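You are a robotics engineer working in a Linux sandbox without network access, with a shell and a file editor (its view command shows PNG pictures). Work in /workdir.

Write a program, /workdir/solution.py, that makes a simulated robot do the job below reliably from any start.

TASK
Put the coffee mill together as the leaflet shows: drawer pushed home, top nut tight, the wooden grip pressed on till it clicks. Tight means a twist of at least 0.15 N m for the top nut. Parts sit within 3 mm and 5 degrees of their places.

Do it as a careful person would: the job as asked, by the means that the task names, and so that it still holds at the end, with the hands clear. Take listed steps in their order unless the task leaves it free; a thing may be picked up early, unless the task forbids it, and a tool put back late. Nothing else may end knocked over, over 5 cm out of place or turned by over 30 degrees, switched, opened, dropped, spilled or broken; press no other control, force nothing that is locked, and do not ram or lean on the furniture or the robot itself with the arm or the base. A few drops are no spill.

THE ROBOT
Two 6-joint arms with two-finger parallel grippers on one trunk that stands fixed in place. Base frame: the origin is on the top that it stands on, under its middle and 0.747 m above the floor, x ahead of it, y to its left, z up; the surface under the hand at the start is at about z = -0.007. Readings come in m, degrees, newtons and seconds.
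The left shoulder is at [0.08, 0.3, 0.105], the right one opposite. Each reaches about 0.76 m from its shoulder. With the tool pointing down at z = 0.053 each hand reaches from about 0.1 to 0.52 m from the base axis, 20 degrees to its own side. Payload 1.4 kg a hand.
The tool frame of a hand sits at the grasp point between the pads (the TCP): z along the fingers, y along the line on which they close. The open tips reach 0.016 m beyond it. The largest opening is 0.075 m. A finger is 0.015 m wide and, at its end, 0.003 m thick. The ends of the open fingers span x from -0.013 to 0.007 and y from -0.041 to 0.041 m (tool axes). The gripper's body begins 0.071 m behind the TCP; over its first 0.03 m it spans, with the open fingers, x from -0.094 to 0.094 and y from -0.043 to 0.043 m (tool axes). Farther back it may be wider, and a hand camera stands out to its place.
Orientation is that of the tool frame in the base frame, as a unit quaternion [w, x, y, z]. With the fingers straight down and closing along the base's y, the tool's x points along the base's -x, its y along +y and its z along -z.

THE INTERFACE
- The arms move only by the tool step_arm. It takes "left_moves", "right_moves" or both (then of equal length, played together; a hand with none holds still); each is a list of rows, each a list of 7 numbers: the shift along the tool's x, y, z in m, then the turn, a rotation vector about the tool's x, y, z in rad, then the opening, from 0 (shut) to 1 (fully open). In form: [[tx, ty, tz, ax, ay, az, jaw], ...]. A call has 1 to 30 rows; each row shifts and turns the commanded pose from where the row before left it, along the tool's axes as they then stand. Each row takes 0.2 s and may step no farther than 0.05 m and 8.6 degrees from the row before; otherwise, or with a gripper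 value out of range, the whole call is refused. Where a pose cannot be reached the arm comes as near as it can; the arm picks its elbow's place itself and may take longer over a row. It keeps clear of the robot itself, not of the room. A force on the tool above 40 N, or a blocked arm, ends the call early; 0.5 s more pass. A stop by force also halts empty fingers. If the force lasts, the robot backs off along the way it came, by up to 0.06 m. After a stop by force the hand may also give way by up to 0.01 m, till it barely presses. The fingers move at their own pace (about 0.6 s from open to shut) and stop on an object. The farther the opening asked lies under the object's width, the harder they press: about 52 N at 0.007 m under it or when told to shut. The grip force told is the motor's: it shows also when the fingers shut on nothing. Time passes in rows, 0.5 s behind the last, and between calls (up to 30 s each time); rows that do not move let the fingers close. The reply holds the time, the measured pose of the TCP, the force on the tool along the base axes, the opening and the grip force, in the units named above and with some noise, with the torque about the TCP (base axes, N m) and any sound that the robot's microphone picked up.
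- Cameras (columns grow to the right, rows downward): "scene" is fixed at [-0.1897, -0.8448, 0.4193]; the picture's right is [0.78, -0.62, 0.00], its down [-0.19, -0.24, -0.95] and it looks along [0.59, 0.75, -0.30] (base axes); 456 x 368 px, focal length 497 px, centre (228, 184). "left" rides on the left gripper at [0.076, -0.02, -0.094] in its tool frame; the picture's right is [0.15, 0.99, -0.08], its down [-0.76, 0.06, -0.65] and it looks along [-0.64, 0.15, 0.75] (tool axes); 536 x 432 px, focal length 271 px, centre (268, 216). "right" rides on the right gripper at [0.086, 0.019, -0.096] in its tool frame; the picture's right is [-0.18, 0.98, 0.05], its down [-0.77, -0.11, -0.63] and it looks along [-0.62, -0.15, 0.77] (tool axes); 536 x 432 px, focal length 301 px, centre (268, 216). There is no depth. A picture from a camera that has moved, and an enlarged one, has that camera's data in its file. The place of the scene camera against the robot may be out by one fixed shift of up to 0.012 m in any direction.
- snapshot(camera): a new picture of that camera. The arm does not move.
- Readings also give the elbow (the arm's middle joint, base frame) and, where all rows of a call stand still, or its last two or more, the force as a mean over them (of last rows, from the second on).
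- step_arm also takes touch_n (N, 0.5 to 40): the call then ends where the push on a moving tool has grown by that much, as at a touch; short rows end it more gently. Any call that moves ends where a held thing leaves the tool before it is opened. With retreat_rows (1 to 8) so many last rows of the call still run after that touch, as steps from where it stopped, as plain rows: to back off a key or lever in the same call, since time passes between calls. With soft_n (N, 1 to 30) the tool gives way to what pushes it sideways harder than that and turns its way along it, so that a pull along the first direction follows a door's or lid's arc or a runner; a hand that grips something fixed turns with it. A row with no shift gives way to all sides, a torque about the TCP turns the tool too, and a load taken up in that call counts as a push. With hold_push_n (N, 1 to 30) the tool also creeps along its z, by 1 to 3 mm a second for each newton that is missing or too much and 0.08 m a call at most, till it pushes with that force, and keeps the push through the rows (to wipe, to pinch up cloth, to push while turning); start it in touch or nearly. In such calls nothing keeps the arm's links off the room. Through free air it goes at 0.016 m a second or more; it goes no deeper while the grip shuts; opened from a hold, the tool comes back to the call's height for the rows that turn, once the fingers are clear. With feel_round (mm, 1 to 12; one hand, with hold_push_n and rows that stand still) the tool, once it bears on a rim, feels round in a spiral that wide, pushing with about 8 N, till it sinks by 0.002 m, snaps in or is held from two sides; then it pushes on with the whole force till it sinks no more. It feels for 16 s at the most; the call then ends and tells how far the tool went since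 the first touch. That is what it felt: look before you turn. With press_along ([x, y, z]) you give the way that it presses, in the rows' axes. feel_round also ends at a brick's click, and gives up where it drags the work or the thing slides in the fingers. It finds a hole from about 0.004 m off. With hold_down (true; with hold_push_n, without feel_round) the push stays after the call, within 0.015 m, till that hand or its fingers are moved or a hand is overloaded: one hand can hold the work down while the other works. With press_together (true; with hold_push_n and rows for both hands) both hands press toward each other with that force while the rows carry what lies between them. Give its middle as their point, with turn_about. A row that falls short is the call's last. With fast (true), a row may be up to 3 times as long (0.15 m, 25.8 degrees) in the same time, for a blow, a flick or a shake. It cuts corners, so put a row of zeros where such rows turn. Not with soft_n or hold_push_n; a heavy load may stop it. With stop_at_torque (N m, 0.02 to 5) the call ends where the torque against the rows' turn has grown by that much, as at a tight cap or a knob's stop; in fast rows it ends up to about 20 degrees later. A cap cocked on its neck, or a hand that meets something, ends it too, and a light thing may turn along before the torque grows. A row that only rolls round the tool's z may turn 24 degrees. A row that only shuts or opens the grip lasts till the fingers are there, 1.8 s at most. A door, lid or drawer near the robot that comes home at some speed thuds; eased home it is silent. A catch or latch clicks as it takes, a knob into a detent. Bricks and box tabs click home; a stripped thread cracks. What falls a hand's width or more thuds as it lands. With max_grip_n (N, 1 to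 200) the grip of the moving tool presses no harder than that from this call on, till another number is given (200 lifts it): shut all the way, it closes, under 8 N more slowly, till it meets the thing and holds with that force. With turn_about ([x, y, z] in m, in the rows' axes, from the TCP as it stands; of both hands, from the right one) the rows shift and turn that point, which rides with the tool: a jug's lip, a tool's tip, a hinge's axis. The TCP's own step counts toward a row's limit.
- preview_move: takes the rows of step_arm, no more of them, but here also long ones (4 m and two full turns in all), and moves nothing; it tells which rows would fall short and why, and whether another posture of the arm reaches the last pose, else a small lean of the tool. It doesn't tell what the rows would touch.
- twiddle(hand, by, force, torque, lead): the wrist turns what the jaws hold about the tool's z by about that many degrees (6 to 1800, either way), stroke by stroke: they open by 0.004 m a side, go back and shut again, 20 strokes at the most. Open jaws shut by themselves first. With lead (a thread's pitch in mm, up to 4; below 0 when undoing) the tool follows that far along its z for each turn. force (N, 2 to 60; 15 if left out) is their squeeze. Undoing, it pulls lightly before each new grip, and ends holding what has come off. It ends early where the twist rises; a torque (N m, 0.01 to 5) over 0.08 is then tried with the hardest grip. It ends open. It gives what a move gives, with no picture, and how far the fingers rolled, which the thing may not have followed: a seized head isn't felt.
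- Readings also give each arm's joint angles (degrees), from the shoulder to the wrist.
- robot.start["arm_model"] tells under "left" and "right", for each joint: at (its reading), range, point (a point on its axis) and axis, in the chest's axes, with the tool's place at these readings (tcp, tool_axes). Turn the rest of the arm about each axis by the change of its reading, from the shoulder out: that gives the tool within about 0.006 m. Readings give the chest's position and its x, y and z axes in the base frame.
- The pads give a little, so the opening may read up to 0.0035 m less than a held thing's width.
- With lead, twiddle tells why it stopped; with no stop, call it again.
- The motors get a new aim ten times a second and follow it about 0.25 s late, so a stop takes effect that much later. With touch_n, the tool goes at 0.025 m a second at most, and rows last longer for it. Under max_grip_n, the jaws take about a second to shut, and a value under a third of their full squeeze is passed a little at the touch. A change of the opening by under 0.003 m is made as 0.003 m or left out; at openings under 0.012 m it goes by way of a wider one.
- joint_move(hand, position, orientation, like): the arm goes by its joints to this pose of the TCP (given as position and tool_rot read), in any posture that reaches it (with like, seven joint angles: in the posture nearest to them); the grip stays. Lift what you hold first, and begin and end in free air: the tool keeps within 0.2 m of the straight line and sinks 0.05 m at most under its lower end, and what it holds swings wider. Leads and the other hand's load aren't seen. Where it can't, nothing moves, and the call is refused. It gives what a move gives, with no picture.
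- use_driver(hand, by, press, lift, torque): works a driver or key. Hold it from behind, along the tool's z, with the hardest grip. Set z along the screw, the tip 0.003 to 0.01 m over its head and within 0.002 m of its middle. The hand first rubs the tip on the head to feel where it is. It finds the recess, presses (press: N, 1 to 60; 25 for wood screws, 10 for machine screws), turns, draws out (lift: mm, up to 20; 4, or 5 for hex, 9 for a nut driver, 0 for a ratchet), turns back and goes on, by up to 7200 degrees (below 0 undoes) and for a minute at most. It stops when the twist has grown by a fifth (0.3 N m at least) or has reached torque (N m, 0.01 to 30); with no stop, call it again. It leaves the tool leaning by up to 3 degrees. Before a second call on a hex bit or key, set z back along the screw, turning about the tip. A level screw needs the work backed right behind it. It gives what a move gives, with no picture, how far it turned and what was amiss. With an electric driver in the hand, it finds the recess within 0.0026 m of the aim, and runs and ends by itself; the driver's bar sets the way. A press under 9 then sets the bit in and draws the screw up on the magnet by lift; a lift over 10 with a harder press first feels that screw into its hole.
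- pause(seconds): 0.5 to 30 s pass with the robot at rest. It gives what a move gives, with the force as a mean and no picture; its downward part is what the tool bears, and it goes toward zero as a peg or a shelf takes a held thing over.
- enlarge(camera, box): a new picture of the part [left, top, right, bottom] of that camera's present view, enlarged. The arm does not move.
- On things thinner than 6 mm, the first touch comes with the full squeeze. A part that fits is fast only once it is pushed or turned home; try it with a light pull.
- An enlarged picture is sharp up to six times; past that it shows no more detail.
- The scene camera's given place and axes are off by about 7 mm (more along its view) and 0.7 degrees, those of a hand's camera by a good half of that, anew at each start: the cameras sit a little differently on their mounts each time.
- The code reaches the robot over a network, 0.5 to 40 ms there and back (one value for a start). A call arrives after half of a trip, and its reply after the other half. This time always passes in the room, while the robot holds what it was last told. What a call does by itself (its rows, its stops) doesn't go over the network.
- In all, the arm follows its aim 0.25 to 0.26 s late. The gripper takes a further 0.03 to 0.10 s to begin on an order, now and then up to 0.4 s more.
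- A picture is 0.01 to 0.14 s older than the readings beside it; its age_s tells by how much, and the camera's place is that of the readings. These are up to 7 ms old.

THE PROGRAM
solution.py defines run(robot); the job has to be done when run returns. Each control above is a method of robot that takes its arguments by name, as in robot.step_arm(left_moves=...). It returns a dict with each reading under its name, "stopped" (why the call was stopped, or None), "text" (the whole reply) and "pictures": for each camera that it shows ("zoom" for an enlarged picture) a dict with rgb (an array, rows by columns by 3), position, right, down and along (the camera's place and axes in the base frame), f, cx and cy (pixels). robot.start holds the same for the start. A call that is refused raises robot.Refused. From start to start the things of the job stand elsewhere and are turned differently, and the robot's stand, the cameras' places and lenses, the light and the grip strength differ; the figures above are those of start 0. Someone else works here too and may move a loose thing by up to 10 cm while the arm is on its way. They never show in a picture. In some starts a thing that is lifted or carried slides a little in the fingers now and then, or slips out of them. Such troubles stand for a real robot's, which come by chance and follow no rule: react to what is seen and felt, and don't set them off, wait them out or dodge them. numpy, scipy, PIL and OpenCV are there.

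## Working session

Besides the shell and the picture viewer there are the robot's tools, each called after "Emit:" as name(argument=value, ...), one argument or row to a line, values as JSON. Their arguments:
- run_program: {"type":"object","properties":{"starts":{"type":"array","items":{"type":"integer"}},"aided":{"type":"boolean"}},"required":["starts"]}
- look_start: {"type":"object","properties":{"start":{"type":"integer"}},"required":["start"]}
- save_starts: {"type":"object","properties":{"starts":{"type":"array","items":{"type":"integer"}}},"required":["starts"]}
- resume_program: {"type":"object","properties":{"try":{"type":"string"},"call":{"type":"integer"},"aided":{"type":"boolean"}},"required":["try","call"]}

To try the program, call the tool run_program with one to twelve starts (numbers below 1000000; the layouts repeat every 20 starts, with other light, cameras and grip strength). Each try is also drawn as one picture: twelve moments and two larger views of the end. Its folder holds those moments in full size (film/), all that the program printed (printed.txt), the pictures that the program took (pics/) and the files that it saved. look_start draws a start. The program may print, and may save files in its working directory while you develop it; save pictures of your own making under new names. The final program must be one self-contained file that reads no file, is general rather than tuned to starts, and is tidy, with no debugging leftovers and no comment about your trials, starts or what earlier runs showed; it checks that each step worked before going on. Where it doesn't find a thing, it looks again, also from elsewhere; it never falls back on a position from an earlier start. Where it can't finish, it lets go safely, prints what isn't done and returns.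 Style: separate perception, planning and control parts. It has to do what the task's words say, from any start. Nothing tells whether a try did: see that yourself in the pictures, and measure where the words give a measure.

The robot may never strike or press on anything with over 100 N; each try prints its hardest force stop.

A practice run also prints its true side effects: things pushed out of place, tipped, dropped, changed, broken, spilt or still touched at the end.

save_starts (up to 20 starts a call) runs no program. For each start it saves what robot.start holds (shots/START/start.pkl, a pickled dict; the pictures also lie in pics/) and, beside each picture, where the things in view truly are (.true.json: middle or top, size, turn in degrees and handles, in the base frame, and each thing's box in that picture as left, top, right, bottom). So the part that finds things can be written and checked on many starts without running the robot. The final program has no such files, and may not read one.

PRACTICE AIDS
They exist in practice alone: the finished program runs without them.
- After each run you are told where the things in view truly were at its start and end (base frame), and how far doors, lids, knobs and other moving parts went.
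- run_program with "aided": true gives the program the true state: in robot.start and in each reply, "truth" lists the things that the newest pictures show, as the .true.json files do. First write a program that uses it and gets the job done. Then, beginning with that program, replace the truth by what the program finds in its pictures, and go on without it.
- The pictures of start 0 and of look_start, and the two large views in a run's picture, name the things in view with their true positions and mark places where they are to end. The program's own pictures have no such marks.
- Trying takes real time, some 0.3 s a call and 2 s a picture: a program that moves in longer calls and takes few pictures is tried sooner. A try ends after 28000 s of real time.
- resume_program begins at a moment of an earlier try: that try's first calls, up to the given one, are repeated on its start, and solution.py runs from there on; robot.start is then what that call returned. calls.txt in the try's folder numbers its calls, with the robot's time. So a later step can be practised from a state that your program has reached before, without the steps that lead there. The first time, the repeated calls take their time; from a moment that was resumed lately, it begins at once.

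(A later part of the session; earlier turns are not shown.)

```bash
cd /workdir && cat src/70_job.py
```

```text
# ---------------------------------------------------------------------------
# The job
# ---------------------------------------------------------------------------

ATTEMPTS = 9
EASY_ENOUGH = 4.0  # a transfer that costs more is worth setting the part down somewhere better first
DRAWER_ENTRY = [(100.5, 3.3), (96, 3.3), (94, 0), (91, 1)]  # out and up (mm): against the lintel, onto the sill, in
DRAWER_BALANCE = 38.5  # mm; a drawer that is let go farther out tips down
YAW_SEARCH = {"ring": 4 * DEG, "crank": 12 * DEG}  # how far to turn a keyed part that doesn't drop in
LET_GO = {name: (2.6, 6.5) for name in SEATED} | {  # from how high (mm) a part is left to drop home: at first, and at last
    "ring": (5, 6), "nut": (2, 2.5)}
SNUG, TIGHT = 0.13, 0.37  # N m
TIGHT_ENOUGH = 0.26  # N m; where the fingers slip on the nut, stroke after stroke, before it feels tight
HUB_TOP = (0, 0, 11.2)  # mm, on the crank
NUT_WIDTH, NUT_TRAVEL, NUT_DROP = 23 * MM, 7 * MM, 0.27 * MM  # the drop is that of one stroke


class Assembly(Handler):
    """The leaflet's steps. Each one raises Trouble unless it has seen or felt that it worked."""

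    def steps(self):
        mounting = {name: (f"put the {name} on", self.mount, name) for name in SEATED}
        return [("put the drawer in", self.insert_drawer), ("push the drawer home", self.push_drawer),
                *list(mounting.values())[:-1], ("tighten the nut", self.tighten_nut), mounting["grip"],
                ("press the grip till it clicks", self.press_grip), ("check that the drawer is home", self.push_drawer)]

    def attempt(self, title, step, *arguments):
        self.doubted.clear()
        for count in range(ATTEMPTS):
            dbg_mark(self, title)  #DBG
            try:
                self.planner.whim = 0.5 * max(count - 1, 0)
                if count:
                    self.recover()
                if count in (3, 6):
                    self.put_down()
                if self.scene.lost:
                    self.find_lost()
                if count in (3, 6):
                    self.review()
                return step(*arguments)
            except Trouble as trouble:
                print(f"To {title}: {trouble}.")
                dbg("TROUBLE", trouble)  #DBG
        raise Trouble(f"it didn't work in {ATTEMPTS} attempts")

    def put_down(self):
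        """Sets down whatever is held, if there is a place for it."""
        site = aligned(settled(self.parts["mill"]), UP)
        for name in self.held_parts():
            with contextlib.suppress(Trouble):
                move = self.planner.mill_move(site) if name == "mill" else self.planner.aside(name, site)
                self.carry(name, planned(move))

    def finish(self):
        """Takes both hands away, empty."""
        with contextlib.suppress(Trouble):
            self.recover()
        self.put_down()
        for arm in self.arms * 2:
            with contextlib.suppress(Trouble):
                self.park(arm)

    # Making room

    def make_room(self):
        """Brings the mill to where both arms can work on it, and moves the parts that are in the way there."""
        fixed = {"holder", "shaft"}
        for _ in range(10):
            site, in_way = self.planner.site(fixed)
            held = self.held_parts()
            name = [*held, *in_way, "mill"][0]
            if name != "mill":
                move = self.planner.aside(name, site)
                self.carry(name, move) if move else fixed.add(name)
            elif held or not np.allclose(site, self.parts["mill"].pose):
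                self.carry(name, planned(self.planner.mill_move(site)))
            else:
                return

    def plan_fitting(self, name):
        """The transfer to a part's place; if that is awkward, the part is first set down where it is easier."""
        for _ in range(3):
            transfer = self.planner.fitting(name)
            if transfer and (transfer.cost < EASY_ENOUGH or len(self.scene.group(name)) > 1):
                return transfer
            move = self.planner.aside(name, self.parts["mill"].pose)
            if move is None or transfer and transfer.cost < move.cost:
                return planned(transfer)
            self.carry(name, move)
        return planned(self.planner.fitting(name))

    # The drawer

    def drawer_out(self):
        return drawer_out(self.parts["mill"], self.parts["drawer"].pose)

    def front(self):
        return self.parts["mill"].point([(x, -56, z) for x in (-45, 0, 45) for z in (15, 60)])

    def insert_drawer(self):
        rig, mill, drawer = self.rig, self.parts["mill"], self.parts["drawer"]
        if drawer in self.scene.stack:
            return
        if "drawer" not in self.held_parts():
            self.make_room()
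        transfer = self.plan_fitting("drawer")
        arm = transfer.arm
        self.fetch("drawer", transfer, self.front())
        self.sight(arm, mill.corners())
        rig.slide(arm, drawer_pose(mill, 108, 3) @ inverse(arm.hold))
        for entry in [[(104, 3.5)]] + [DRAWER_ENTRY] * 4:
            self.sight(arm, self.front())
            dbg("out", self.drawer_out(), dbg_true("drawer"))  #DBG
            if self.drawer_out() < DRAWER_LENGTH - 2:
                break
            for out, up in entry:
                self.bring(arm, drawer_pose(mill, out, up), (0, DRAWER_LENGTH, 16), spread(1, 0.7, 1, 1), 12 if out > 100 else 2)
        for out in (70, 34, 30):
            rig.slide(arm, drawer_pose(mill, out, 1.5) @ inverse(arm.hold), 4 * MM)
            self.sight(arm, self.front())
            dbg("out", self.drawer_out(), out, dbg_true("drawer"))  #DBG
            if self.drawer_out() > out + 10:
                raise Trouble("the drawer is stuck")
            if self.drawer_out() < DRAWER_BALANCE:
                break
        self.release(arm)
        self.scene.stack.append(drawer)

    def push_drawer(self):
        mill, drawer = self.parts["mill"], self.parts["drawer"]
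        self.insert_drawer()
        for force in (1.5, 3, 5, None):
            push = planned(self.planner.push())
            arm, helper = push.arm, self.planner.other(push.arm)
            self.rig.withdraw(arm)
            self.watch(arm, push.stations, self.front())
            self.inspect(helper, "drawer")
            dbg("out", self.drawer_out(), dbg_true("drawer"))  #DBG
            if self.drawer_out() < 1.2:
                return
            if force is None:
                raise Trouble("the drawer doesn't go home")
            self.enter(arm, push.stations, push.width)
            self.inspect(arm, "drawer")
            way = drawer_pose(mill, [self.drawer_out() + 8, 0, -2], [misplacement("drawer", self.parts)[1] / MM, 0, 0]) @ push.grasp
            self.rig.slide(arm, way[0])
            self.rig.trim(arm, way[0], way[0, :3, 3], spread(1.2, 2, 2, 2))
            self.rig.slide(arm, way[1], 3 * MM)
            arm.force = force * mill.pose[:3, 1]
            self.rig.slide(arm, way[2], 1 * MM)
            self.rig.relax(arm)
            drawer.pose = drawer_pose(mill, 0)

    # The parts on the shaft

    def inspect(self, arm, name, **scan):
        """Refines the pose of a part on the mill."""
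        body = self.parts[name]
        if not refit_mounted(self.scene, name, self.views(arm, body.corners(1.3)), **scan):
            raise self.scene.lose(name)

    def mount(self, name):
        body, mill = self.parts[name], self.parts["mill"]
        if body in self.scene.stack:
            return
        if name == "crank":
            self.find_flats()
        if name == "grip":
            self.find_crank()
        transfer = self.plan_fitting(name)
        arm, yaw = transfer.arm, yaw_on(mill, transfer.stations[-1])
        self.fetch(name, transfer, self.around_gate(name))
        for station in transfer.stations[1:-1]:
            self.rig.slide(arm, station @ inverse(arm.hold))
        self.seat(arm, name, yaw)
        self.release(arm)
        self.inspect(arm, name)
        dbg("placed", name, np.array(misplacement(name, self.parts)) / [MM, MM, DEG], dbg_true(name))  #DBG
        if not in_place(name, self.parts):
            raise Trouble(f"the {name} doesn't sit right")
        self.scene.stack.append(body)

    def around_gate(self, name):
        top = self.parts["mill"].point((0, 0, SEAT_TOP + 15)) if GATES[name][1] == "mill" else self.parts[GATES[name][1]].point(GATES[name][2])
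        reach = 0.04 if GATES[name][1] == "mill" else 0.02
        return top + np.array(list(itertools.product((-reach, reach), (-reach, reach), (-0.02, 0.005))))

    def seat(self, arm, name, yaw):
        """Lowers the held part till it is seen to rest in its place."""
        for count, offset in enumerate((0, 0, 1, -1, 2, -2) if name in YAW_SEARCH else (0, 0, 0, 0)):
            turned = yaw + offset * YAW_SEARCH.get(name, 0)
            if self.over_gate(name) > -5 * MM:
                self.thread(arm, name, turned)
            else:
                higher = lifted(place_for(name, self.parts, turned), misplacement(name, self.parts)[1] + 3 * MM)
                self.rig.slide(arm, higher @ inverse(arm.hold), 3 * MM)
                self.bring(arm, higher, (0, 0, GATES[name][0]), spread(0.6, 1.5, 0.8, 1.5))
            if self.over_gate(name) < -2 * MM:
                self.sink(arm, name, turned)
            self.sight(arm, self.around_gate(name))
            self.rig.relax(arm)
            dbg("seat", name, np.array(misplacement(name, self.parts)) / [MM, MM, DEG], dbg_true(name))  #DBG
            if misplacement(name, self.parts)[1] < np.interp(count, (0, 2), LET_GO[name]) * MM:
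                return
        raise Trouble(f"the {name} doesn't go down")

    def over_gate(self, name):
        return (self.parts[name].pose - gate_for(name, self.parts, 0))[2, 3]

    def thread(self, arm, name, yaw):
        """Lines the held part up just over its gate, and swings it through with the shoulder alone."""
        body, mouth = arm.load, (0, 0, GATES[name][0])
        for height in (42 * MM, 7 * MM) if name == "shaft" and self.over_gate(name) > 0.04 else (7 * MM,):
            self.sight(arm, self.around_gate(name))
            pose = lifted(gate_for(name, self.parts, yaw), height)
            if norm(pose[:3, 3] - body.pose[:3, 3]) > 6 * MM:
                self.rig.slide(arm, pose @ inverse(arm.hold))
            self.bring(arm, pose, mouth, spread(1.5, 2.5, 1, 1))
        self.sight(arm, self.around_gate(name))
        arc = arm.slopes(body.point(mouth))[:3, 1]
        self.bring(arm, shift(arc / arc[2] * 2.5 * MM) @ gate_for(name, self.parts, yaw), mouth, spread(0.45, 1.5, 0.8, 1), on_arc=True)
        self.rig.drive({arm: np.linspace(arm.q, arm.q - SHOULDER * (self.over_gate(name) + 6 * MM) / arc[2], 5)[1:]})
        dbg("gate", (body.pose - gate_for(name, self.parts, yaw))[:3, 3] / MM, dbg_true(name))  #DBG

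    def sink(self, arm, name, yaw):
        """Slides the held part down for as long as it goes, and leaves it lightly pressed."""
        place = place_for(name, self.parts, yaw)
        while True:
            before = misplacement(name, self.parts)[1]
            height = max(before - 16 * MM, -5 * MM)
            self.rig.slide(arm, lifted(place, height) @ inverse(arm.hold), 3 * MM)
            dbg("down", (arm.load.pose - place)[:3, 3] / MM)  #DBG
            if height < -4 * MM or before - misplacement(name, self.parts)[1] < 9 * MM:
                return

    def find_flats(self):
        """Finds how the hexagon at the top of the shaft is turned."""
        points = self.parts["shaft"].point(list(itertools.product((-12, 12), (-12, 12), (112, 142))))
        if not refit_flats(self.scene, self.close_up(points, 0.17, 30 * DEG)):
            raise self.scene.lose("mill")
        dbg("flats", yaw_on(self.parts["mill"], self.parts["shaft"].pose) / DEG % 60, dbg_true("shaft"))  #DBG

    # The nut and the grip

    def find_crank(self):
        if not refit_crank(self.scene, self.close_up(all_round(self.parts["crank"]), 0.24, 35 * DEG)):
            raise self.scene.lose("crank")
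        dbg("crank", yaw_on(self.parts["mill"], self.parts["crank"].pose) / DEG, dbg_true("crank"))  #DBG

    def tighten_nut(self):
        """One hand stands in the crank's way; the other turns the nut, stroke by stroke, till its twist is high."""
        self.mount("nut")
        self.find_crank()
        rig, nut, work = self.rig, self.parts["nut"], planned(self.planner.nut_work())
        arm, helper = work.arm, self.planner.other(work.arm)
        self.enter(helper, work.post)
        rig.slide(helper, work.post[1])
        self.enter(arm, work.way, opening_for(NUT_WIDTH))
        self.inspect(arm, "nut")
        rig.slide(arm, nut_tools(nut, work.yaw, work.pitch))
        friction, twists = self.stroke(work, 0), [0] * 6
        while min(twists[-2:]) < TIGHT and min(twists[-3:]) < TIGHT_ENOUGH:
            if len(twists) > 50:
                raise Trouble("the nut doesn't get tight")
            firm = twists[-1] > SNUG or misplacement("nut", self.parts)[1] < 1.2 * MM - NUT_TRAVEL
            twists.append(self.stroke(work, FULL_SQUEEZE if firm else 15, friction))
            if twists[-1] < TIGHT_ENOUGH:
                nut.pose = lifted(nut.pose, -NUT_DROP)
            if len(twists) == 8:
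                refit_crank(self.scene, self.views(arm, all_round(self.parts["crank"])))
            if len(twists) % 4 == 0 or firm:
                refit_mounted(self.scene, "nut", self.views(arm, nut.corners(1.6)))
            dbg("stroke", len(twists) - 6, twists[-1], np.array(misplacement("nut", self.parts)) / [MM, MM, DEG], dbg_true("nut"), friction)  #DBG
        for name in SPINDLE[:-1]:
            self.parts[name].pose = place_for(name, self.parts, yaw_on(self.parts["mill"], self.parts[name].pose))
        nut.pose = lifted(nut.pose, -NUT_TRAVEL)
        self.find_crank()
        self.inspect(arm, "nut")
        dbg("placed", "nut", np.array(misplacement("nut", self.parts)) / [MM, MM, DEG], dbg_true("nut"))  #DBG
        dbg("TEXT", "nutgap %.1f" % ((nut.pose[2, 3] - self.parts["crank"].point(HUB_TOP)[2]) / MM))  #DBG
        if nut.pose[2, 3] > self.parts["crank"].point(HUB_TOP)[2] + 2 * MM:
            raise Trouble("the nut is stuck before it is down")

    def stroke(self, work, squeeze, friction=0.0):
        """Turns the hand back, grips the nut, turns it and lets go; returns the twist beyond the wrist's friction.

        A light grip slips before the mill is dragged round, and with no grip it is the friction itself that is felt.
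        """
        rig, arm, helper, nut = self.rig, work.arm, self.planner.other(work.arm), self.parts["nut"]
        tools = nut_tools(nut, work.yaw + STROKE, work.pitch)
        path = arm.joints_at(tools)
        rig.drive({arm: path[norm(path - arm.q, axis=1).argmin()::-1]})
        if squeeze:
            rig.trim(arm, tools[0], apply(tools[0], PAD), spread(1.2, 1.2, 1.5, 3), tries=6)
            rig.set_gap(arm, 0, squeeze)
            if abs(arm.gap - NUT_WIDTH * nut.scale) > 2.5 * MM:
                raise Trouble("the fingers missed the nut")
        twists = []
        with contextlib.suppress(Slip):
            for leg in np.linspace(path[:-1], path[1:], 4, axis=1) if squeeze == FULL_SQUEEZE else [path]:
                rig.drive({arm: np.vstack([leg[1:], leg[[-1, -1, -1]]]), helper: helper.joints_at(work.post[[1, 1]])})
                twists.append(rig.twist(arm) - friction)
                if squeeze == FULL_SQUEEZE: dbg("hard", len(twists), twists[-1], rig.twist(helper), arm.gap / MM, dbg_true("nut"), dbg_true("crank"))  #DBG
                if twists[-1] > TIGHT:
                    break
                helper.force = max(twists[-1], 0) / POST_RADIUS * apply(turn(2, work.azimuth), [0, 1, 0])
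                arm.force = -helper.force  # between them the hands bear the twist, so that the mill isn't shoved
        rig.relax(arm, helper)
        rig.set_gap(arm, opening_for(NUT_WIDTH))
        return max(twists, default=1.5 * SNUG)

    def press_grip(self):
        """Squeezes the grip and the crank's end together between the fingers, so that the mill bears nothing."""
        self.mount("grip")
        rig, clamp = self.rig, planned(self.planner.clamp())
        arm, crank = clamp.arm, self.parts["crank"]
        rig.withdraw(arm)
        self.watch(arm, clamp.stations, self.parts["grip"].corners())
        self.enter(arm, clamp.stations, FULL_GAP)
        self.inspect(arm, "grip")
        tool = crank.pose @ clamp.grasp
        rig.slide(arm, tool)
        rig.trim(arm, tool, apply(tool, PAD), spread(1.2, 1.2, 2, 2))
        clicks = rig.clicks
        for squeeze in (10, 25, 45, FULL_SQUEEZE):
            rig.set_gap(arm, 0, squeeze)
            dbg("squeeze", squeeze, arm.gap / MM / crank.scale, rig.clicks)  #DBG
            if rig.clicks > clicks:
                break
        home = rig.clicks > clicks or 41.5 * MM < arm.gap / crank.scale < 43 * MM
        rig.set_gap(arm, FULL_GAP)
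        rig.withdraw(arm)
        self.inspect(arm, "grip")
        if not home or not in_place("grip", self.parts):
            raise Trouble("the grip didn't click home")


def planned(plan):
    if plan is None:
        raise Trouble("neither arm can get at it")
    return plan


def run(robot):
    job = Assembly(robot)
    to_do = job.steps()
    try:
        job.survey()
        while to_do:
            job.attempt(*to_do[0])
            del to_do[0]
    except (Trouble, robot.Refused) as trouble:
        print(f"Giving up: {trouble}.")
    if job.scene.room is not None:
        job.finish()
    print("Not done: " + "; ".join(step[0] for step in to_do) + "." if to_do else "The mill is put together.")
```

```bash
cd /workdir && cat src/60_control.py src/42_tracking.py
```

```text
# ---------------------------------------------------------------------------
# Control: moving soft, sticky joints
#
# A joint only moves once its aim is a dead band ahead of it, so every aim is
# led by that much in the sense in which the joint has to go. Slow aims make a
# joint stick and jump; small corrections are therefore given as short pulses.
# ---------------------------------------------------------------------------

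DEAD_BAND = np.array([0.45, 0.4, 0.45, 0.6, 0.85, 0.6]) * DEG
DEAD_BAND_PER_LOAD = np.array([0, 0.09, 0.1, 0.5, 0.5, 0]) * DEG  # per N m of gravity torque
DROOP = np.array([0, -0.02, 0.05, 0.1, 0.55, 0]) * DEG  # per N m of gravity torque
STIFFNESS = np.array([80.0, 80.0, 80.0, 15.0, 15.0, 15.0])  # N m per radian
ROW_SHIFT, ROW_TURN, ROWS_PER_CALL = 0.048, 8.3 * DEG, 30
PULSE_SCATTER = np.array([0.14, 0.18, 0.22, 0.12, 0.1, 0.1]) * DEG
SHOULDER = np.eye(6)[1]
FULL_SQUEEZE = 200  # N, more than the fingers have
STAND = shift([0, 0, 2 * MM]) @ turn(1, -1.1 * DEG)  # the base frame against the table, till that is measured


def read_pose(side, reply):
    pose = shift(reply[f"{side}_position"])
    pose[:3, :3] = Rotation.from_quat(np.roll(reply[f"{side}_tool_rot"], -1)).as_matrix()
    return pose


def read_joints(side, reply):
    """The joint readings, refined by the tool's pose, which is told more finely."""
    sense = -SIDES[side]
    told = (np.delete(reply[f"{side}_joint angles"], 2) - [0, 0, 0, 0, 90, 0]) * [sense, 1, 1, 1, sense, sense] * DEG
    tool = tool_pose(told)
    weights = np.repeat([9, 0.8], 3)
    miss = pose_error(tool, inverse(ARM_BASES[side]) @ read_pose(side, reply), tool[:3, 3]) * weights
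    slopes = jacobian(told, tool[:3, 3]) * weights[:, None]
    return told + np.linalg.solve(slopes.T @ slopes + np.eye(6), slopes.T @ miss)


def told_camera_pose(picture):
    pose = shift(picture["position"])
    axes = np.column_stack([picture[key] for key in ("right", "down", "along")])
    pose[:3, :3] = Rotation.from_matrix(axes).as_matrix()
    return pose


def paced(start, end, speed):
    """Joint angles, one set per row, that ease from start to end at a share of the top speed."""
    poses = tool_pose(np.linspace(start, end, 9))
    steps = np.array([to_twist(step) for step in inverse(poses[:-1]) @ poses[1:]])
    rows = 8 * max(norm(steps[:, :3], axis=1).max() / ROW_SHIFT, norm(steps[:, 3:], axis=1).max() / ROW_TURN)
    share = np.linspace(0, 1, int(1.5 * rows / speed) + 3)[1:, None]
    return start + (end - start) * share ** 2 * (3 - 2 * share)


class Arm:
    """What the program knows of one arm: where it is and what it was last told."""

    def __init__(self, side, start):
        self.side = side
        mount = inverse(read_pose(side, start)) @ told_camera_pose(start["pictures"][side])
        self.calibration = Calibration(side, STAND @ ARM_BASES[side], mount)
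        self.read = self.aim = read_joints(side, start)
        self.rounding = np.eye(4)  # from the aim to the pose that the rows add up to
        self.anchored = False  # whether the aim is exactly known
        self.play = np.zeros(6)  # on which side of its backlash each joint rests
        self.sense = np.zeros(6)  # on which side of its dead band each aim lies
        self.friction = np.ones(6)  # this arm's dead bands against the usual ones
        self.boost = np.full((2, 6), 0.6 * DEG)  # what a pulse needs beyond the dead band, down and up
        self.weight, self.force = 0.0, np.zeros(3)  # what the tool has to carry, and to push with
        self.gap = self.opening = start[f"{side}_grip_width"]
        self.load, self.hold = None, np.eye(4)  # the held body and its pose in the tool frame
        self.way = []  # the tool poses by which it has come in from free air

    @property
    def q(self):
        return self.calibration.joints(self.read, self.play)

    @property
    def tool(self):
        return self.pose_at(self.q)

    @property
    def shoulder(self):
        return self.calibration.base[:3, 3]

    @property
    def jaw(self):
        return float(np.clip(self.opening / FULL_GAP, 0, 1))

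    def pose_at(self, q):
        return self.calibration.base @ tool_pose(q)

    def joints_at(self, pose):
        return joints_for(inverse(self.calibration.base) @ pose)

    def slopes(self, point):
        """How each joint moves a point that rides on the tool, and turns the tool."""
        base = self.calibration.base
        return np.kron(np.eye(2), base[:3, :3]) @ jacobian(self.q, apply(inverse(base), point))

    def load_torques(self, q):
        return (self.force + self.weight * UP) @ jacobian(q, apply(tool_pose(q), PAD))[:3]

    def dead_band(self, q):
        return self.friction * (DEAD_BAND + DEAD_BAND_PER_LOAD * np.abs(gravity_torques(q) - self.load_torques(q)))

    def aim_for(self, q, sense):
        read = q - self.calibration.errors[:6]
        read += q - self.calibration.joints(read, np.where(sense, sense, self.play))
        return read + sense * self.dead_band(q) - DROOP * gravity_torques(q) + self.load_torques(q) / STIFFNESS

    def aims_along(self, path):
        """The aims that lead the joints along a path."""
        aims, self.sense = [], np.zeros(6)
        for before, q in itertools.pairwise([self.q, *path]):
            self.sense = np.clip(self.sense + (q - before) / (0.15 * DEG), -1, 1)
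            aims.append(self.aim_for(q, self.sense))
        return aims

    def rows(self, aims):
        """Rows within the joints' ranges and to a tenth of a millimetre, whose rounding errors don't add up."""
        margin = (0.5 if self.anchored else 2.5) * DEG
        aims = np.clip(aims, JOINT_MIN + margin, JOINT_MAX - margin)
        rows, told = [], tool_pose(self.aim) @ self.rounding
        for goal in tool_pose(aims):
            twist = to_twist(inverse(told) @ goal)
            for pose in between(told, goal, 1 + int(max(norm(twist[:3]) / ROW_SHIFT, norm(twist[3:]) / ROW_TURN))):
                rows.append([*to_twist(inverse(told) @ pose).round(4).tolist(), self.jaw])
                told = told @ from_twist(rows[-1])
        self.aim, self.rounding = aims[-1], inverse(goal) @ told
        return rows

    def update(self, reply):
        read = read_joints(self.side, reply)
        change = (read - self.read) * (np.abs(read - self.read) > 0.08 * DEG)
        self.play = np.where(np.abs(change) > 2 * DEG, self.sense, np.clip(self.play + change / BACKLASH, -1, 1))
        self.read, self.gap = read, reply[f"{self.side}_grip_width"]
        if self.load is not None:
            self.load.pose = self.tool @ self.hold

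    def unload(self):
        self.load, self.hold, self.weight = None, np.eye(4), 0.0

    def learn(self):
        """After a move through free air, corrects the dead bands by where the joints came to rest."""
        band, lag = self.dead_band(self.q), self.aim - self.aim_for(self.q, self.sense)
        dbg("learn", self.side[0], lag / DEG, self.sense, self.friction * 10, "w %.1f" % np.linalg.lstsq((jacobian(self.q, apply(tool_pose(self.q), PAD))[2] / STIFFNESS * (abs(self.sense) == 1))[:, None], lag, rcond=None)[0][0], level=4)  #DBG
        surprise = np.clip(self.sense * lag / band, -0.5, 0.5) * (np.abs(self.sense) == 1)
        self.friction = np.clip(self.friction * (1 + 0.1 * surprise), 0.6, 1.7)


class Rig:
    """The robot's two arms and hand cameras."""

    def __init__(self, robot):
        self.robot = robot
        self.arms = [Arm(side, robot.start) for side in SIDES]
        self.reply = robot.start
        self.clicks = 0  # how many the microphone has picked up

    def send(self, aims, **options):
        """Plays one list of joint aims per arm; all motions come down to this."""
        rows = {arm: arm.rows(some) for arm, some in aims.items()}
        count = max(map(len, rows.values()))
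        for arm, some in rows.items():
            some += [[0.0] * 6 + [arm.jaw]] * (count - len(some))
        for first in range(0, count, ROWS_PER_CALL):
            moves = {f"{arm.side}_moves": some[first:first + ROWS_PER_CALL] for arm, some in rows.items()}
            self.reply = self.robot.step_arm(**moves, **options)
            self.clicks += len(re.findall(r"heard:.*(snap|click)", self.reply["text"]))
            stopped = self.reply["stopped"] or "short by" in self.reply["text"] and "stopped short"
            if stopped:
                break
        for arm in self.arms:
            arm.update(self.reply)
        if stopped:
            for arm in self.arms:
                arm.aim, arm.anchored = arm.read if self.reply["stopped"] else arm.aim_for(arm.q, np.zeros(6)), False
            raise (Slip if "held thing" in stopped else Trouble)(f"an arm was {stopped}")

    def anchor(self, arm):
        """Sends an arm in free air to where it is, so that its aim is known: at the start, and after a stop."""
        pose = ARM_BASES[arm.side] @ tool_pose(arm.read)
        quaternion = np.roll(Rotation.from_matrix(pose[:3, :3]).as_quat(), 1)
        with contextlib.suppress(self.robot.Refused):
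            self.reply = self.robot.joint_move(hand=arm.side, position=pose[:3, 3].tolist(), orientation=quaternion.tolist(),
                                               like=list(self.reply[f"{arm.side}_joint angles"]))
            arm.aim, arm.rounding, arm.anchored = arm.read, np.eye(4), True
            arm.update(self.reply)
        dbg("anchor", arm.side, arm.anchored)  #DBG

    def drive(self, paths, **options):
        if not all(np.all((path > JOINT_MIN - 3 * DEG) & (path < JOINT_MAX + 3 * DEG)) for path in paths.values()):
            raise Trouble("a pose is out of reach")
        self.send({arm: arm.aims_along(path) for arm, path in paths.items()}, **options)
        dbg_state(self, paths)  #DBG

    def travel(self, routes, speed=0.9):
        """Takes one arm or both through free air, by way of some joint waypoints."""
        self.drive({arm: np.vstack([paced(a, b, speed) for a, b in itertools.pairwise([arm.q, *route])])
                    for arm, route in routes.items()})
        for arm, route in routes.items():
            arm.learn() if arm.anchored else self.anchor(arm)
            if norm(arm.tool[:3, 3] - arm.pose_at(route[-1])[:3, 3]) > 0.03:
                raise Trouble(f"the {arm.side} arm didn't get where it was sent")

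    def slide(self, arm, pose, step=6 * MM):
        """Moves the tool straight to a pose, by so much a row; what it holds turns about its own origin."""
        twist = to_twist(inverse(arm.tool) @ pose)
        count = 1 + int(max(norm(twist[:3]), 0.08 * norm(twist[3:])) / step)
        self.drive({arm: arm.joints_at(between(arm.tool @ arm.hold, pose @ arm.hold, count) @ inverse(arm.hold))})

    def withdraw(self, arm):
        """Backs the tool out alongside the way by which it came in."""
        while len(arm.way) > 1:
            (outer, inner), arm.way = arm.way[-2:], arm.way[:-1]
            leg = unit(outer[:3, 3] - inner[:3, 3])
            left = (outer - arm.tool)[:3, 3] @ leg
            askew = to_twist(inverse(inner) @ arm.tool)
            goal = outer @ from_twist(askew * 25 * DEG / max(norm(askew[3:]), 25 * DEG))
            goal[:3, 3] = arm.tool[:3, 3] + left * leg
            if left > 0:
                self.slide(arm, goal, 9 * MM)

    def pulse(self, arm, nudge):
        """Kicks some joints on by a little, and learns how hard a kick each one needs."""
        before, arm.sense = arm.q, np.sign(nudge)
        side = (nudge > 0).astype(int), np.arange(6)
        peak = arm.aim_for(before + nudge, arm.sense) + arm.sense * arm.boost[side] + 0.3 * nudge
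        self.send({arm: [peak, arm.aim_for(before + nudge, np.zeros(6))]})
        short = (before + nudge - arm.q) * arm.sense
        dbg("pulse", nudge / DEG * 10, (arm.q - before) / DEG * 10, arm.boost[side] / DEG * 10, level=4)  #DBG
        gain = np.where(short > 0.7 * np.abs(nudge), 0.22 * DEG, np.clip(0.5 * short, -0.25 * DEG, 0.15 * DEG))
        arm.boost[side] = np.clip(arm.boost[side] + gain, -0.2 * DEG, 1.5 * DEG)

    def trim(self, arm, pose, point, tolerance, tries=12, on_arc=False):
        """Nudges as few joints as will do, till a point on the tool and its turn are within tolerance.

        With `on_arc`, the arc on which the shoulder swings that point counts as the vertical.
        """
        rider = apply(inverse(pose), point)
        for count in range(tries):
            here = apply(arm.tool, rider)
            slopes, measure = arm.slopes(here), np.eye(6)
            if on_arc:
                measure[:2, 2] = -slopes[:2, 1] / slopes[2, 1]
            miss = measure @ pose_error(arm.tool, pose, here) / tolerance
            slopes = measure @ slopes / tolerance[:, None]
            dbg("trim", count, miss * tolerance / [MM, MM, MM, DEG, DEG, DEG], level=2)  #DBG
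            if np.abs(miss).max() < 1:
                return True
            choices = []
            for chosen in list(itertools.product((0, 1), repeat=6))[1:]:
                nudge = np.linalg.lstsq(slopes * chosen, miss, rcond=1e-6)[0] * chosen
                choices.append((norm(miss - slopes @ nudge) ** 2 + norm(slopes * chosen * PULSE_SCATTER) ** 2, nudge))
            nudge = min(choices, key=lambda choice: choice[0])[1]
            if np.abs(nudge).max() > 1.5 * DEG:
                self.drive({arm: np.linspace(arm.q, arm.q + nudge, 3)[1:]})
            else:
                self.pulse(arm, nudge)
        return False

    def relax(self, *arms):
        """Takes the aims back to where the arms are, so that they push on nothing."""
        for arm in arms:
            arm.force = np.zeros(3)
        self.drive({arm: np.array([arm.q] * 2) for arm in arms})

    def set_gap(self, arm, opening, squeeze=FULL_SQUEEZE):
        arm.opening = opening
        self.drive({arm: np.array([arm.q] * (3 if opening else 6))}, max_grip_n=squeeze)

    def twist(self, arm):
        """The torque that works against a clockwise turn about the vertical, with the joints' friction."""
        return self.reply[f"{arm.side}_wrist_torque"][2]

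    def view(self, arm, picture=None):
        return View(picture or self.robot.start["pictures"][arm.side], arm.calibration, arm.read, arm.play, arm.gap)

    def sees(self, arm, points):
        whole = self.view(arm)
        pixels, depth = whole.project(np.array([points]))
        return np.mean((sample(whole.open_area(), pixels) == 255) & (depth > 0) & (depth < 0.5)) > 0.4

    def look(self, arm, points=None):
        """A picture from a hand's camera; with points, an enlarged one of just those."""
        if points is None:
            return self.view(arm, self.robot.snapshot(camera=arm.side)["pictures"][arm.side])
        whole = self.view(arm)
        pixels = np.clip(whole.project(points)[0], 0, whole.size)
        half = whole.size * np.clip((np.ptp(pixels, axis=0) / whole.size).max() * 1.1 + 0.06, 1 / 6, 1) / 2
        middle = np.clip((pixels.min(0) + pixels.max(0)) / 2, half, whole.size - half)
        box = np.r_[middle - half, middle + half].round().astype(int).tolist()
        return self.view(arm, self.robot.enlarge(camera=arm.side, box=box)["pictures"]["zoom"])
# ---------------------------------------------------------------------------
# Perception: close looks
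#
# The first view is that of the working hand. Its camera stays fixed in a fit,
# so that all poses come out as that arm sees them.
# ---------------------------------------------------------------------------

SPINDLE = ("shaft", "collar", "crank", "nut", "grip")  # the parts that turn together


def lugs(x, y, z):
    return (np.abs(x) > 21) & (np.abs(y) < 4)


def lug_scan(name, within=90):
    return {"yaws": np.arange(-within, within + 1, 15) * DEG, "where": lugs} if name == "ring" else {}


def flats(x, y, z):
    return (z > 118.6) & (z < 129.8)


def crank_end(x, y, z):
    return x > 30


def all_round(body):
    """Points around the room that a body takes up as it turns about its axis."""
    return apply(body.pose @ turn(2, ALL_ROUND[::3]) @ inverse(body.pose), body.corners(1.2)).reshape(-1, 3)


def yaw_spread(name, degrees):
    return 0 if name in ROUND else degrees


def refit_standing(scene, name, views, margin=0.0):
    """Refines the pose of a part on the table, with all that goes with it; returns the fit if it is there."""
    body, group = scene.parts[name], scene.group(name)
    doubt = spread(2.5, 0.6, 0, 4 if lying(body) else yaw_spread(name, 3))
    freedoms = [Freedom(group, doubt + spread(0, 1, 3, 0) * (name in scene.fallen), body.middle())]
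    bodies = [body]
    if name == "shaft" and len(group) > 1:
        bodies = group
        freedoms.append(Freedom([body], spread(0.5, 0.5, 1.2, 0)))
    freedoms += camera_freedoms(views[1:])
    return best_fit(bodies, views, freedoms, scene.parts.values(), LOOKS[name].support + margin, **lug_scan(name))


def refit_tumbled(scene, name, views):
    """Fits a part that has been found again, whichever way up it may rest there; tells whether it is there."""
    body = scene.parts[name]
    found, cameras = copy.copy(body), [(view, view.pose) for view in views]
    guesses = [found.pose]
    for tip in RESTS[name] * (len(RESTS[name]) > 1):
        for yaw in ALL_ROUND[::3] if tip % 180 else [0]:
            model = body.at(turn(2, heading(found.pose[:3, 2]) + yaw) @ turn(1, tip * DEG))
            guesses.append(shift((found.middle() - model.middle()) * [1, 1, 0]) @ settled(model))
    best, best_score = [(body, found.pose)], 0
    for guess in guesses:
        body.pose = guess
        fit = refit_standing(scene, name, views, 0.1)
        off_table = abs((body.pose - settled(body))[2, 3]) / MM
        dbg("tumbled", name, lean(body.pose) / DEG, fit and fit.support(), off_table, level=3)  #DBG
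        if fit and (score := fit.support() - 0.03 * max(off_table - 1.5, 0)) > best_score:
            best, best_score = fit.poses(), score
        restore(cameras)
    restore(best)
    return best_score > 0


def is_gone(scene, name, view):
    """Whether a picture plainly shows a part's place on the table, and the part isn't there."""
    body = copy.copy(scene.parts[name])
    others = [other for other in scene.parts.values() if other is not scene.parts[name]]
    pixels, depth = view.project(body.corners())
    if not (view.contains(pixels).all() and 0 < depth.mean() < 0.55):
        return False
    if len(outline(body, view, others + view.gripper() + view.others).rows) <= 0.7 * len(outline(body, view).rows):
        return False
    fit = Fit([body], [view], [Freedom([body], spread(3, 1, 0, yaw_spread(name, 3)), body.middle())], others).run()
    dbg("glance", name, view.side, fit.support(), level=3)  #DBG
    return fit.support() < 0.55 * LOOKS[name].support


def stack_freedoms(scene, stack, pivot):
    """How the mill may be off with all that is on it, and how its shaft may lean and turn."""
    freedoms = [Freedom(stack, spread(1.5, 1, 0, 0.7), pivot)]
    spindle = [scene.parts[name] for name in SPINDLE if scene.parts[name] in stack]
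    if spindle:
        held_upright = scene.parts["hopper"] in stack
        freedoms.append(Freedom(spindle, spread(0.3, 0.2, 0.3 if held_upright else 1.5, 2.5 * held_upright)))
    return freedoms


def refit_held(scene, name, pad, views, over_mill):
    """Refines how a part sits in the hand and, over the mill, where that is; tells whether all of it shows."""
    held, under = scene.parts[name], scene.stack if over_mill else []
    freedoms = [Freedom([held], spread(1.2, 1.2, 2, yaw_spread(name, 2)), pad)]
    if over_mill:
        freedoms += stack_freedoms(scene, under, pad)
    fit = best_fit([held, *under], views, freedoms + camera_freedoms(views[1:]), scene.parts.values(),
                   LOOKS[name].support - 0.05, **lug_scan(name, 30))
    if fit is not None and over_mill and name == "grip":
        return fit.support(scene.parts["crank"], crank_end) > 0.3
    return fit is not None and fit.support() > 0.3


def refit_mounted(scene, name, views, yaws=(), where=None, margin=-0.08):
    """Refines the pose of a part on the mill against the parts under it; returns the fit if it is there."""
    body = scene.parts[name]
    under = [other for other in scene.stack if other is not body]
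    freedoms = [Freedom([body], spread(1, 1.5, 2, yaw_spread(name, 4))), *stack_freedoms(scene, [*under, body], None),
                *camera_freedoms(views[1:])]
    return best_fit([body, *under], views, freedoms, (), LOOKS[name].support + margin, yaws, where)


def refit_flats(scene, views):
    """Finds how the shaft is turned; tells whether it is there."""
    shaft = scene.parts["shaft"]
    return refit_mounted(scene, "shaft", views) and best_fit(
        [shaft], views, [Freedom([shaft], spread(0.15, 0.15, 0, 3))], scene.stack, 0.3, np.arange(0, 60, 6) * DEG, flats)


def refit_crank(scene, views):
    """Finds which way the crank on the mill points; tells whether it is there."""
    fit = refit_mounted(scene, "crank", views, ALL_ROUND, crank_end)
    return fit is not None and fit.support(scene.parts["crank"], crank_end) > 0.4


def refit_fallen(scene, name, views):
    """Fits a part that may have dropped into its seat, or nearly; tells whether it is there."""
    if len(scene.group(name)) > 1:
        return refit_standing(scene, name, views, 0.05)
    if name == "crank":
        return refit_crank(scene, views)
    return refit_mounted(scene, name, views, **lug_scan(name), margin=0.05)
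```

```bash
cd /workdir && cat src/48_grasps.py
```

```text
# ---------------------------------------------------------------------------
# Planning: grasps and places
# ---------------------------------------------------------------------------

PAD = np.array([0, 0, 9 * MM])  # the middle of the fingertips' pads, in the tool frame
PITCHES, BOTH_WAYS = np.arange(-30, 36, 5) * DEG, np.array([0, np.pi])
SEATED = {  # how high (mm) each part rests once it is put on; the nut and the grip have farther to go from there
    "shaft": 59, "ring": 89.8, "hopper": 89.6, "lid": 145, "collar": 167, "crank": 178, "nut": 195.4, "grip": 186.7}
WEIGHTS = {"mill": 6.0, "drawer": 0.5, "shaft": 1.0, "ring": 1.0, "hopper": 1.5, "lid": 1.0, "crank": 0.6}  # N
SEAT_TOP, SHAFT_LENGTH, CRANK_RADIUS = 103, 140, 80.2  # mm
POST_RADIUS = 66 * MM  # how near to the shaft the fingers come that keep the crank from turning
STROKE = np.linspace(52, -52, 14) * DEG  # the hand's turn on the nut
DRAWER_HOME, DRAWER_GRASP, DRAWER_LENGTH = np.array([0, -53, 12]), np.array([0, 10, 18]), 96.8  # mm
OVER_SHAFT = SEATED["shaft"] + SHAFT_LENGTH + 10
GIRTHS = {  # how far down (mm) to take a round part, and how wide it is there
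    "ring": ((0, 0, 14), 41.2), "lid": ((0, 0, 12), 22.8), "collar": ((0, 0, 2), 28), "nut": ((0, 0, 5), 23.4),
    "grip": ((0, 0, 14), 26)}
WAISTS = {  # the same for a part that has tipped over
    "grip": ((0, 0, 22), 26), "shaft": ((0, 0, 80), 9.6), "nut": ((0, 0, 11), 23.4), "collar": ((0, 0, 7), 28),
    "ring": ((0, 0, 20), 41.2)}

# The narrow places on a part's way down: a height on the part, and the point (mm) of another part that it has to pass.
SHAFT_TIP = "shaft", (0, 0, SHAFT_LENGTH)
GATES = {
    "shaft": (0, "mill", (0, 0, 68)), "ring": (0, "mill", (0, 0, SEAT_TOP)), "hopper": (39, *SHAFT_TIP),
    "lid": (3, *SHAFT_TIP), "collar": (0, *SHAFT_TIP), "crank": (0, *SHAFT_TIP), "nut": (0, *SHAFT_TIP),
    "grip": (0, "crank", (CRANK_RADIUS, 0, 27.5))}


def pinch(point, yaw, pitch):
    """Tool poses whose pads are over a point and whose tips reach down to it.

    The camera side faces `yaw`, and a positive pitch lowers it.
    """
    below_pad = np.maximum(6.5 * np.sin(pitch), -10 * np.sin(pitch)) * MM + 7 * MM * np.cos(pitch)
    return lifted(shift(point) @ turn(2, yaw) @ turn(1, pitch) @ turn(0, np.pi), below_pad) @ shift(-PAD)


@dataclass
class Grasps:
    """Ways to take a part: tool poses in the part's frame, and what each one costs."""
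    tools: np.ndarray
    costs: np.ndarray
    width: float


def pinches(body, point, width, yaws=ALL_ROUND, pitches=PITCHES, best=10 * DEG):
    yaw, pitch = (a.ravel() for a in np.meshgrid(yaws, pitches))
    return Grasps(pinch(np.array(point) * MM * body.scale, yaw, pitch), np.abs(pitch - best) / (30 * DEG),
                  width * MM * body.scale)


def pinches_from_above(body, point, width, yaws, best):
    """Grasps with the pads on a point of a body, whichever way up it lies; the yaws are those against the table."""
    level = pinches(body, (0, 0, 0), width, yaws, best=best)
    level.tools[:, :3, 3] += np.maximum(body.point(point) - apply(level.tools, PAD), [-np.inf, -np.inf, 0.5 * MM])
    return replace(level, tools=inverse(body.pose) @ level.tools)


def grasps_for(name, body):
    if name in WAISTS and lean(body.pose) > 40 * DEG:
        yaws = heading(body.pose[:3, 2]) + BOTH_WAYS if lying(body) else ALL_ROUND
        return pinches_from_above(body, *WAISTS[name], yaws, -25 * DEG)
    if name == "mill":
        return pinches(body, (0, 0, 92), 58.6, ALL_ROUND[np.abs(np.cos(ALL_ROUND)) > 0.4], best=0)
    if name == "drawer":
        return pinches(body, DRAWER_GRASP, 56.8, [-np.pi / 2], np.arange(20, 46, 5) * DEG, best=35 * DEG)
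    if name == "shaft":
        return pinches(body, (0, 0, 92), 9.6, pitches=np.arange(-30, 61, 10) * DEG, best=30 * DEG)
    if name == "hopper":
        rim = pinches(body, (0, 41.7, 48), 2, BOTH_WAYS, np.arange(30, 61, 5) * DEG, best=35 * DEG)
        return Grasps((turn(2, ALL_ROUND)[:, None] @ rim.tools).reshape(-1, 4, 4), np.tile(rim.costs, len(ALL_ROUND)),
                      rim.width)
    if name == "crank":
        return pinches(body, (0, 0, 2), 18.8, np.array([-30, 30, 150, 210]) * DEG, best=20 * DEG)
    return pinches(body, *GIRTHS[name], best=20 * DEG)


def spare_grasps(name, body):
    """More ways to take a part, which will do for moving it on the table."""
    pitches, along = np.arange(-50, 51, 5) * DEG, heading(body.pose[:3, 2])
    if name == "drawer":
        return [pinches(body, (0, y, 14), 56.8, BOTH_WAYS + np.pi / 2, pitches) for y in (12, 45, 80)] + [
            pinches(body, (0, 94.4, 14), 4.7, BOTH_WAYS)]
    if name == "crank":
        return [pinches(body, (45, 0, 1.5), 11, BOTH_WAYS, pitches),
                pinches(body, (CRANK_RADIUS, 0, 11), 5.8, ALL_ROUND[np.abs(np.sin(ALL_ROUND)) > 0.6], pitches)]
    if name == "hopper" and lying(body):
        return [pinches_from_above(body, (0, 0, 10), 67.4, along + BOTH_WAYS, 0)]
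    if name in WAISTS and lying(body):
        return [pinches_from_above(body, *WAISTS[name], along + np.array([-25, 25, 155, 205]) * DEG, 0)]
    return [pinches(body, *GIRTHS[name], np.arange(0, 360, 7.5) * DEG, pitches)] if name in GIRTHS else []


def opening_for(width):
    return min(width + 18 * MM, FULL_GAP)


def hover_height(body, tool):
    """How far above a grasp the fingers are well clear of the part, and a part on the mill has come off."""
    off = ((SEAT_TOP + 14 if body.shape is SHAPES["shaft"] else OVER_SHAFT) * MM - body.pose[2, 3]) * (body.pose[2, 3] > 0.05)
    return np.maximum(body.skin()[:, 2].max() + 24 * MM - apply(tool, PAD)[..., 2], max(off, 30 * MM))


def stacked(mill, heights, yaws=ALL_ROUND):
    """Poses on the mill's axis: for each yaw, one at each of the heights (mm)."""
    return mill.pose @ turn(2, yaws)[:, None] @ lifted(np.eye(4), np.array(heights) * MM * mill.scale)


def drawer_pose(mill, out, up=0.0):
    """The drawer's pose when it is pulled out and raised by so much (mm)."""
    out, up = np.broadcast_arrays(out, up)
    return mill.pose @ shift((DRAWER_HOME + np.stack([0 * out, -out, up], -1)) * MM * mill.scale)


def drawer_out(mill, pose):
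    """How far (mm) a drawer at this pose is pulled out."""
    return DRAWER_HOME[1] - (inverse(mill.pose) @ pose)[1, 3] / (MM * mill.scale)


def place_for(name, parts, yaw):
    """The pose in which a part rests on the mill, turned by a yaw against it."""
    if name == "drawer":
        return drawer_pose(parts["mill"], np.clip(drawer_out(parts["mill"], parts[name].pose), 0, 85))
    pose = stacked(parts["mill"], [SEATED[name]], np.array([yaw]))[0, 0]
    if name == "grip":
        pose[:2, 3] = parts["crank"].point((CRANK_RADIUS, 0, 8))[:2]
    return pose


def seats_for(name, parts):
    """The poses, on the mill or in the holder, that a part may have dropped into from where it was last seen."""
    body, seats = parts[name], []
    if name in (*SEATED, "drawer"):
        seats.append(place_for(name, parts, yaw_on(parts["mill"], body.pose)))
    if name == "shaft":
        seats.append(lifted(parts["holder"].pose, SHAFT_IN_HOLDER))
    return [seat for seat in seats if norm((seat - body.pose)[:2, 3]) < 0.03]


def gate_for(name, parts, yaw):
    """The pose in which a part comes to the narrow place that it has to pass."""
    mouth, target, point = GATES[name]
    pose = parts["mill"].pose @ turn(2, yaw)
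    pose[:3, 3] = parts[target].point(point)
    return pose @ shift([0, 0, -mouth * MM * parts[name].scale])


def misplacement(name, parts):
    """How far a part is beside its place and above it, and how far it leans."""
    pose = inverse(place_for(name, parts, 0)) @ parts[name].pose
    return norm(pose[:2, 3]), pose[2, 3], lean(pose)


def in_place(name, parts):
    """Whether a part rests where it should. The crank droops, and the nut may rock, till the nut is down."""
    beside, above, tilt = misplacement(name, parts)
    if name == "drawer":
        return bool(beside < 5 * MM and above < 4 * MM and tilt < 17 * DEG)
    loose = name in ("crank", "nut")
    return bool(beside < 4 * MM and -(10 if name == "nut" else 3) * MM < above < (2.3 + loose) * MM and tilt < (5 + 4 * loose) * DEG)


def lane_tools(mill, up):
    """The hand behind the drawer, when that is right out and when it is home."""
    return drawer_pose(mill, [112, 0], up) @ pinch(DRAWER_GRASP * MM, -np.pi / 2, 35 * DEG)


def ways_for(name, parts):
    """The ways by which a part can come to its place on the mill."""
    mill = parts["mill"]
    if name == "drawer":
        return drawer_pose(mill, [[112, 112, 28]], [45, 1.5, 1.5])
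    if name == "shaft":
        return stacked(mill, [SEAT_TOP + 14, SEATED[name]], np.arange(6) * 60 * DEG)
    if name == "ring":
        ways = np.repeat(stacked(mill, [OVER_SHAFT + 8, 170, 140, 110, SEATED[name]], np.array([0, np.pi])), 2, 0)
        for way, base in zip(ways, itertools.cycle(ARM_BASES.values())):
            tilt = from_twist(np.r_[0, 0, 0, 25 * DEG * unit(np.cross(mill.pose[:3, 3] - base[:3, 3], UP))])
            for pose in way[:2]:
                middle = apply(pose, [0, 0, 7 * MM])
                pose[:] = about(middle, tilt) @ pose
        return ways
    if name == "crank":
        yaws = wrap(yaw_on(mill, parts["shaft"].pose) + np.arange(6) * 60 * DEG)
        return stacked(mill, [OVER_SHAFT, SEATED[name]], yaws)
    if name == "grip":
        yaw = yaw_on(mill, parts["crank"].pose)
        pin = mill.at(mill.pose @ turn(2, yaw) @ shift([CRANK_RADIUS * MM * mill.scale, 0, 0]))
        return stacked(pin, [SEATED["crank"] + 37, SEATED[name]])
    return stacked(mill, [OVER_SHAFT, SEATED[name]])


def pushers():
    """Tool poses, in the drawer's frame, in which nearly shut fingertips touch its knob."""
    yaw, pitch = (a.ravel() for a in np.meshgrid(np.array([-20, 0, 20]) * DEG, np.array([35, 45, 55]) * DEG))
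    tools = (shift(np.array([0, -17.4, 10]) * MM) @ turn(2, yaw - np.pi / 2) @ turn(1, pitch) @ turn(0, np.pi)
             @ shift([3 * MM, 0, -TIP]))
    return Grasps(tools, (np.abs(yaw) + np.abs(pitch - 45 * DEG)) / (15 * DEG), 6 * MM)


def nut_tools(nut, yaws, pitch):
    return pinch(nut.point((0, 0, 5)), np.asarray(yaws), np.full(np.shape(yaws), pitch))


def post_tools(mill, azimuth):
    """Shut fingers that point at the shaft: first outside the crank's circle, then in its way."""
    points = [mill.point((0, 0, 172)) + apply(turn(2, azimuth), [radius * mill.scale, 0, 0]) for radius in (0.11, POST_RADIUS)]
    return pinch(np.array(points), azimuth - 5 * DEG, 75 * DEG)


def clamps(crank):
    """Level tool poses, in the crank's frame, in which the open fingers lie over the grip and under the crank's end."""
    yaw, roll = (a.ravel() for a in np.meshgrid(ALL_ROUND, [np.pi / 2, -np.pi / 2]))
    middle = np.array([CRANK_RADIUS, 0, 21.7]) * MM * crank.scale
    return Grasps(shift(middle) @ turn(2, yaw) @ turn(1, np.pi / 2) @ turn(2, roll) @ shift(-PAD), 0 * yaw, FULL_GAP)


@dataclass
class Transfer:
    """Which arm takes a part, how, and through which poses the part comes to its place."""
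    arm: object
    grasp: np.ndarray
    width: float
    stations: np.ndarray
    cost: float


@dataclass
class NutWork:
    """Which arm turns the nut, from where, and how the other one holds the crank back."""
    arm: object
    way: np.ndarray
    yaw: float
    pitch: float
    post: np.ndarray
    azimuth: float
    cost: float
```

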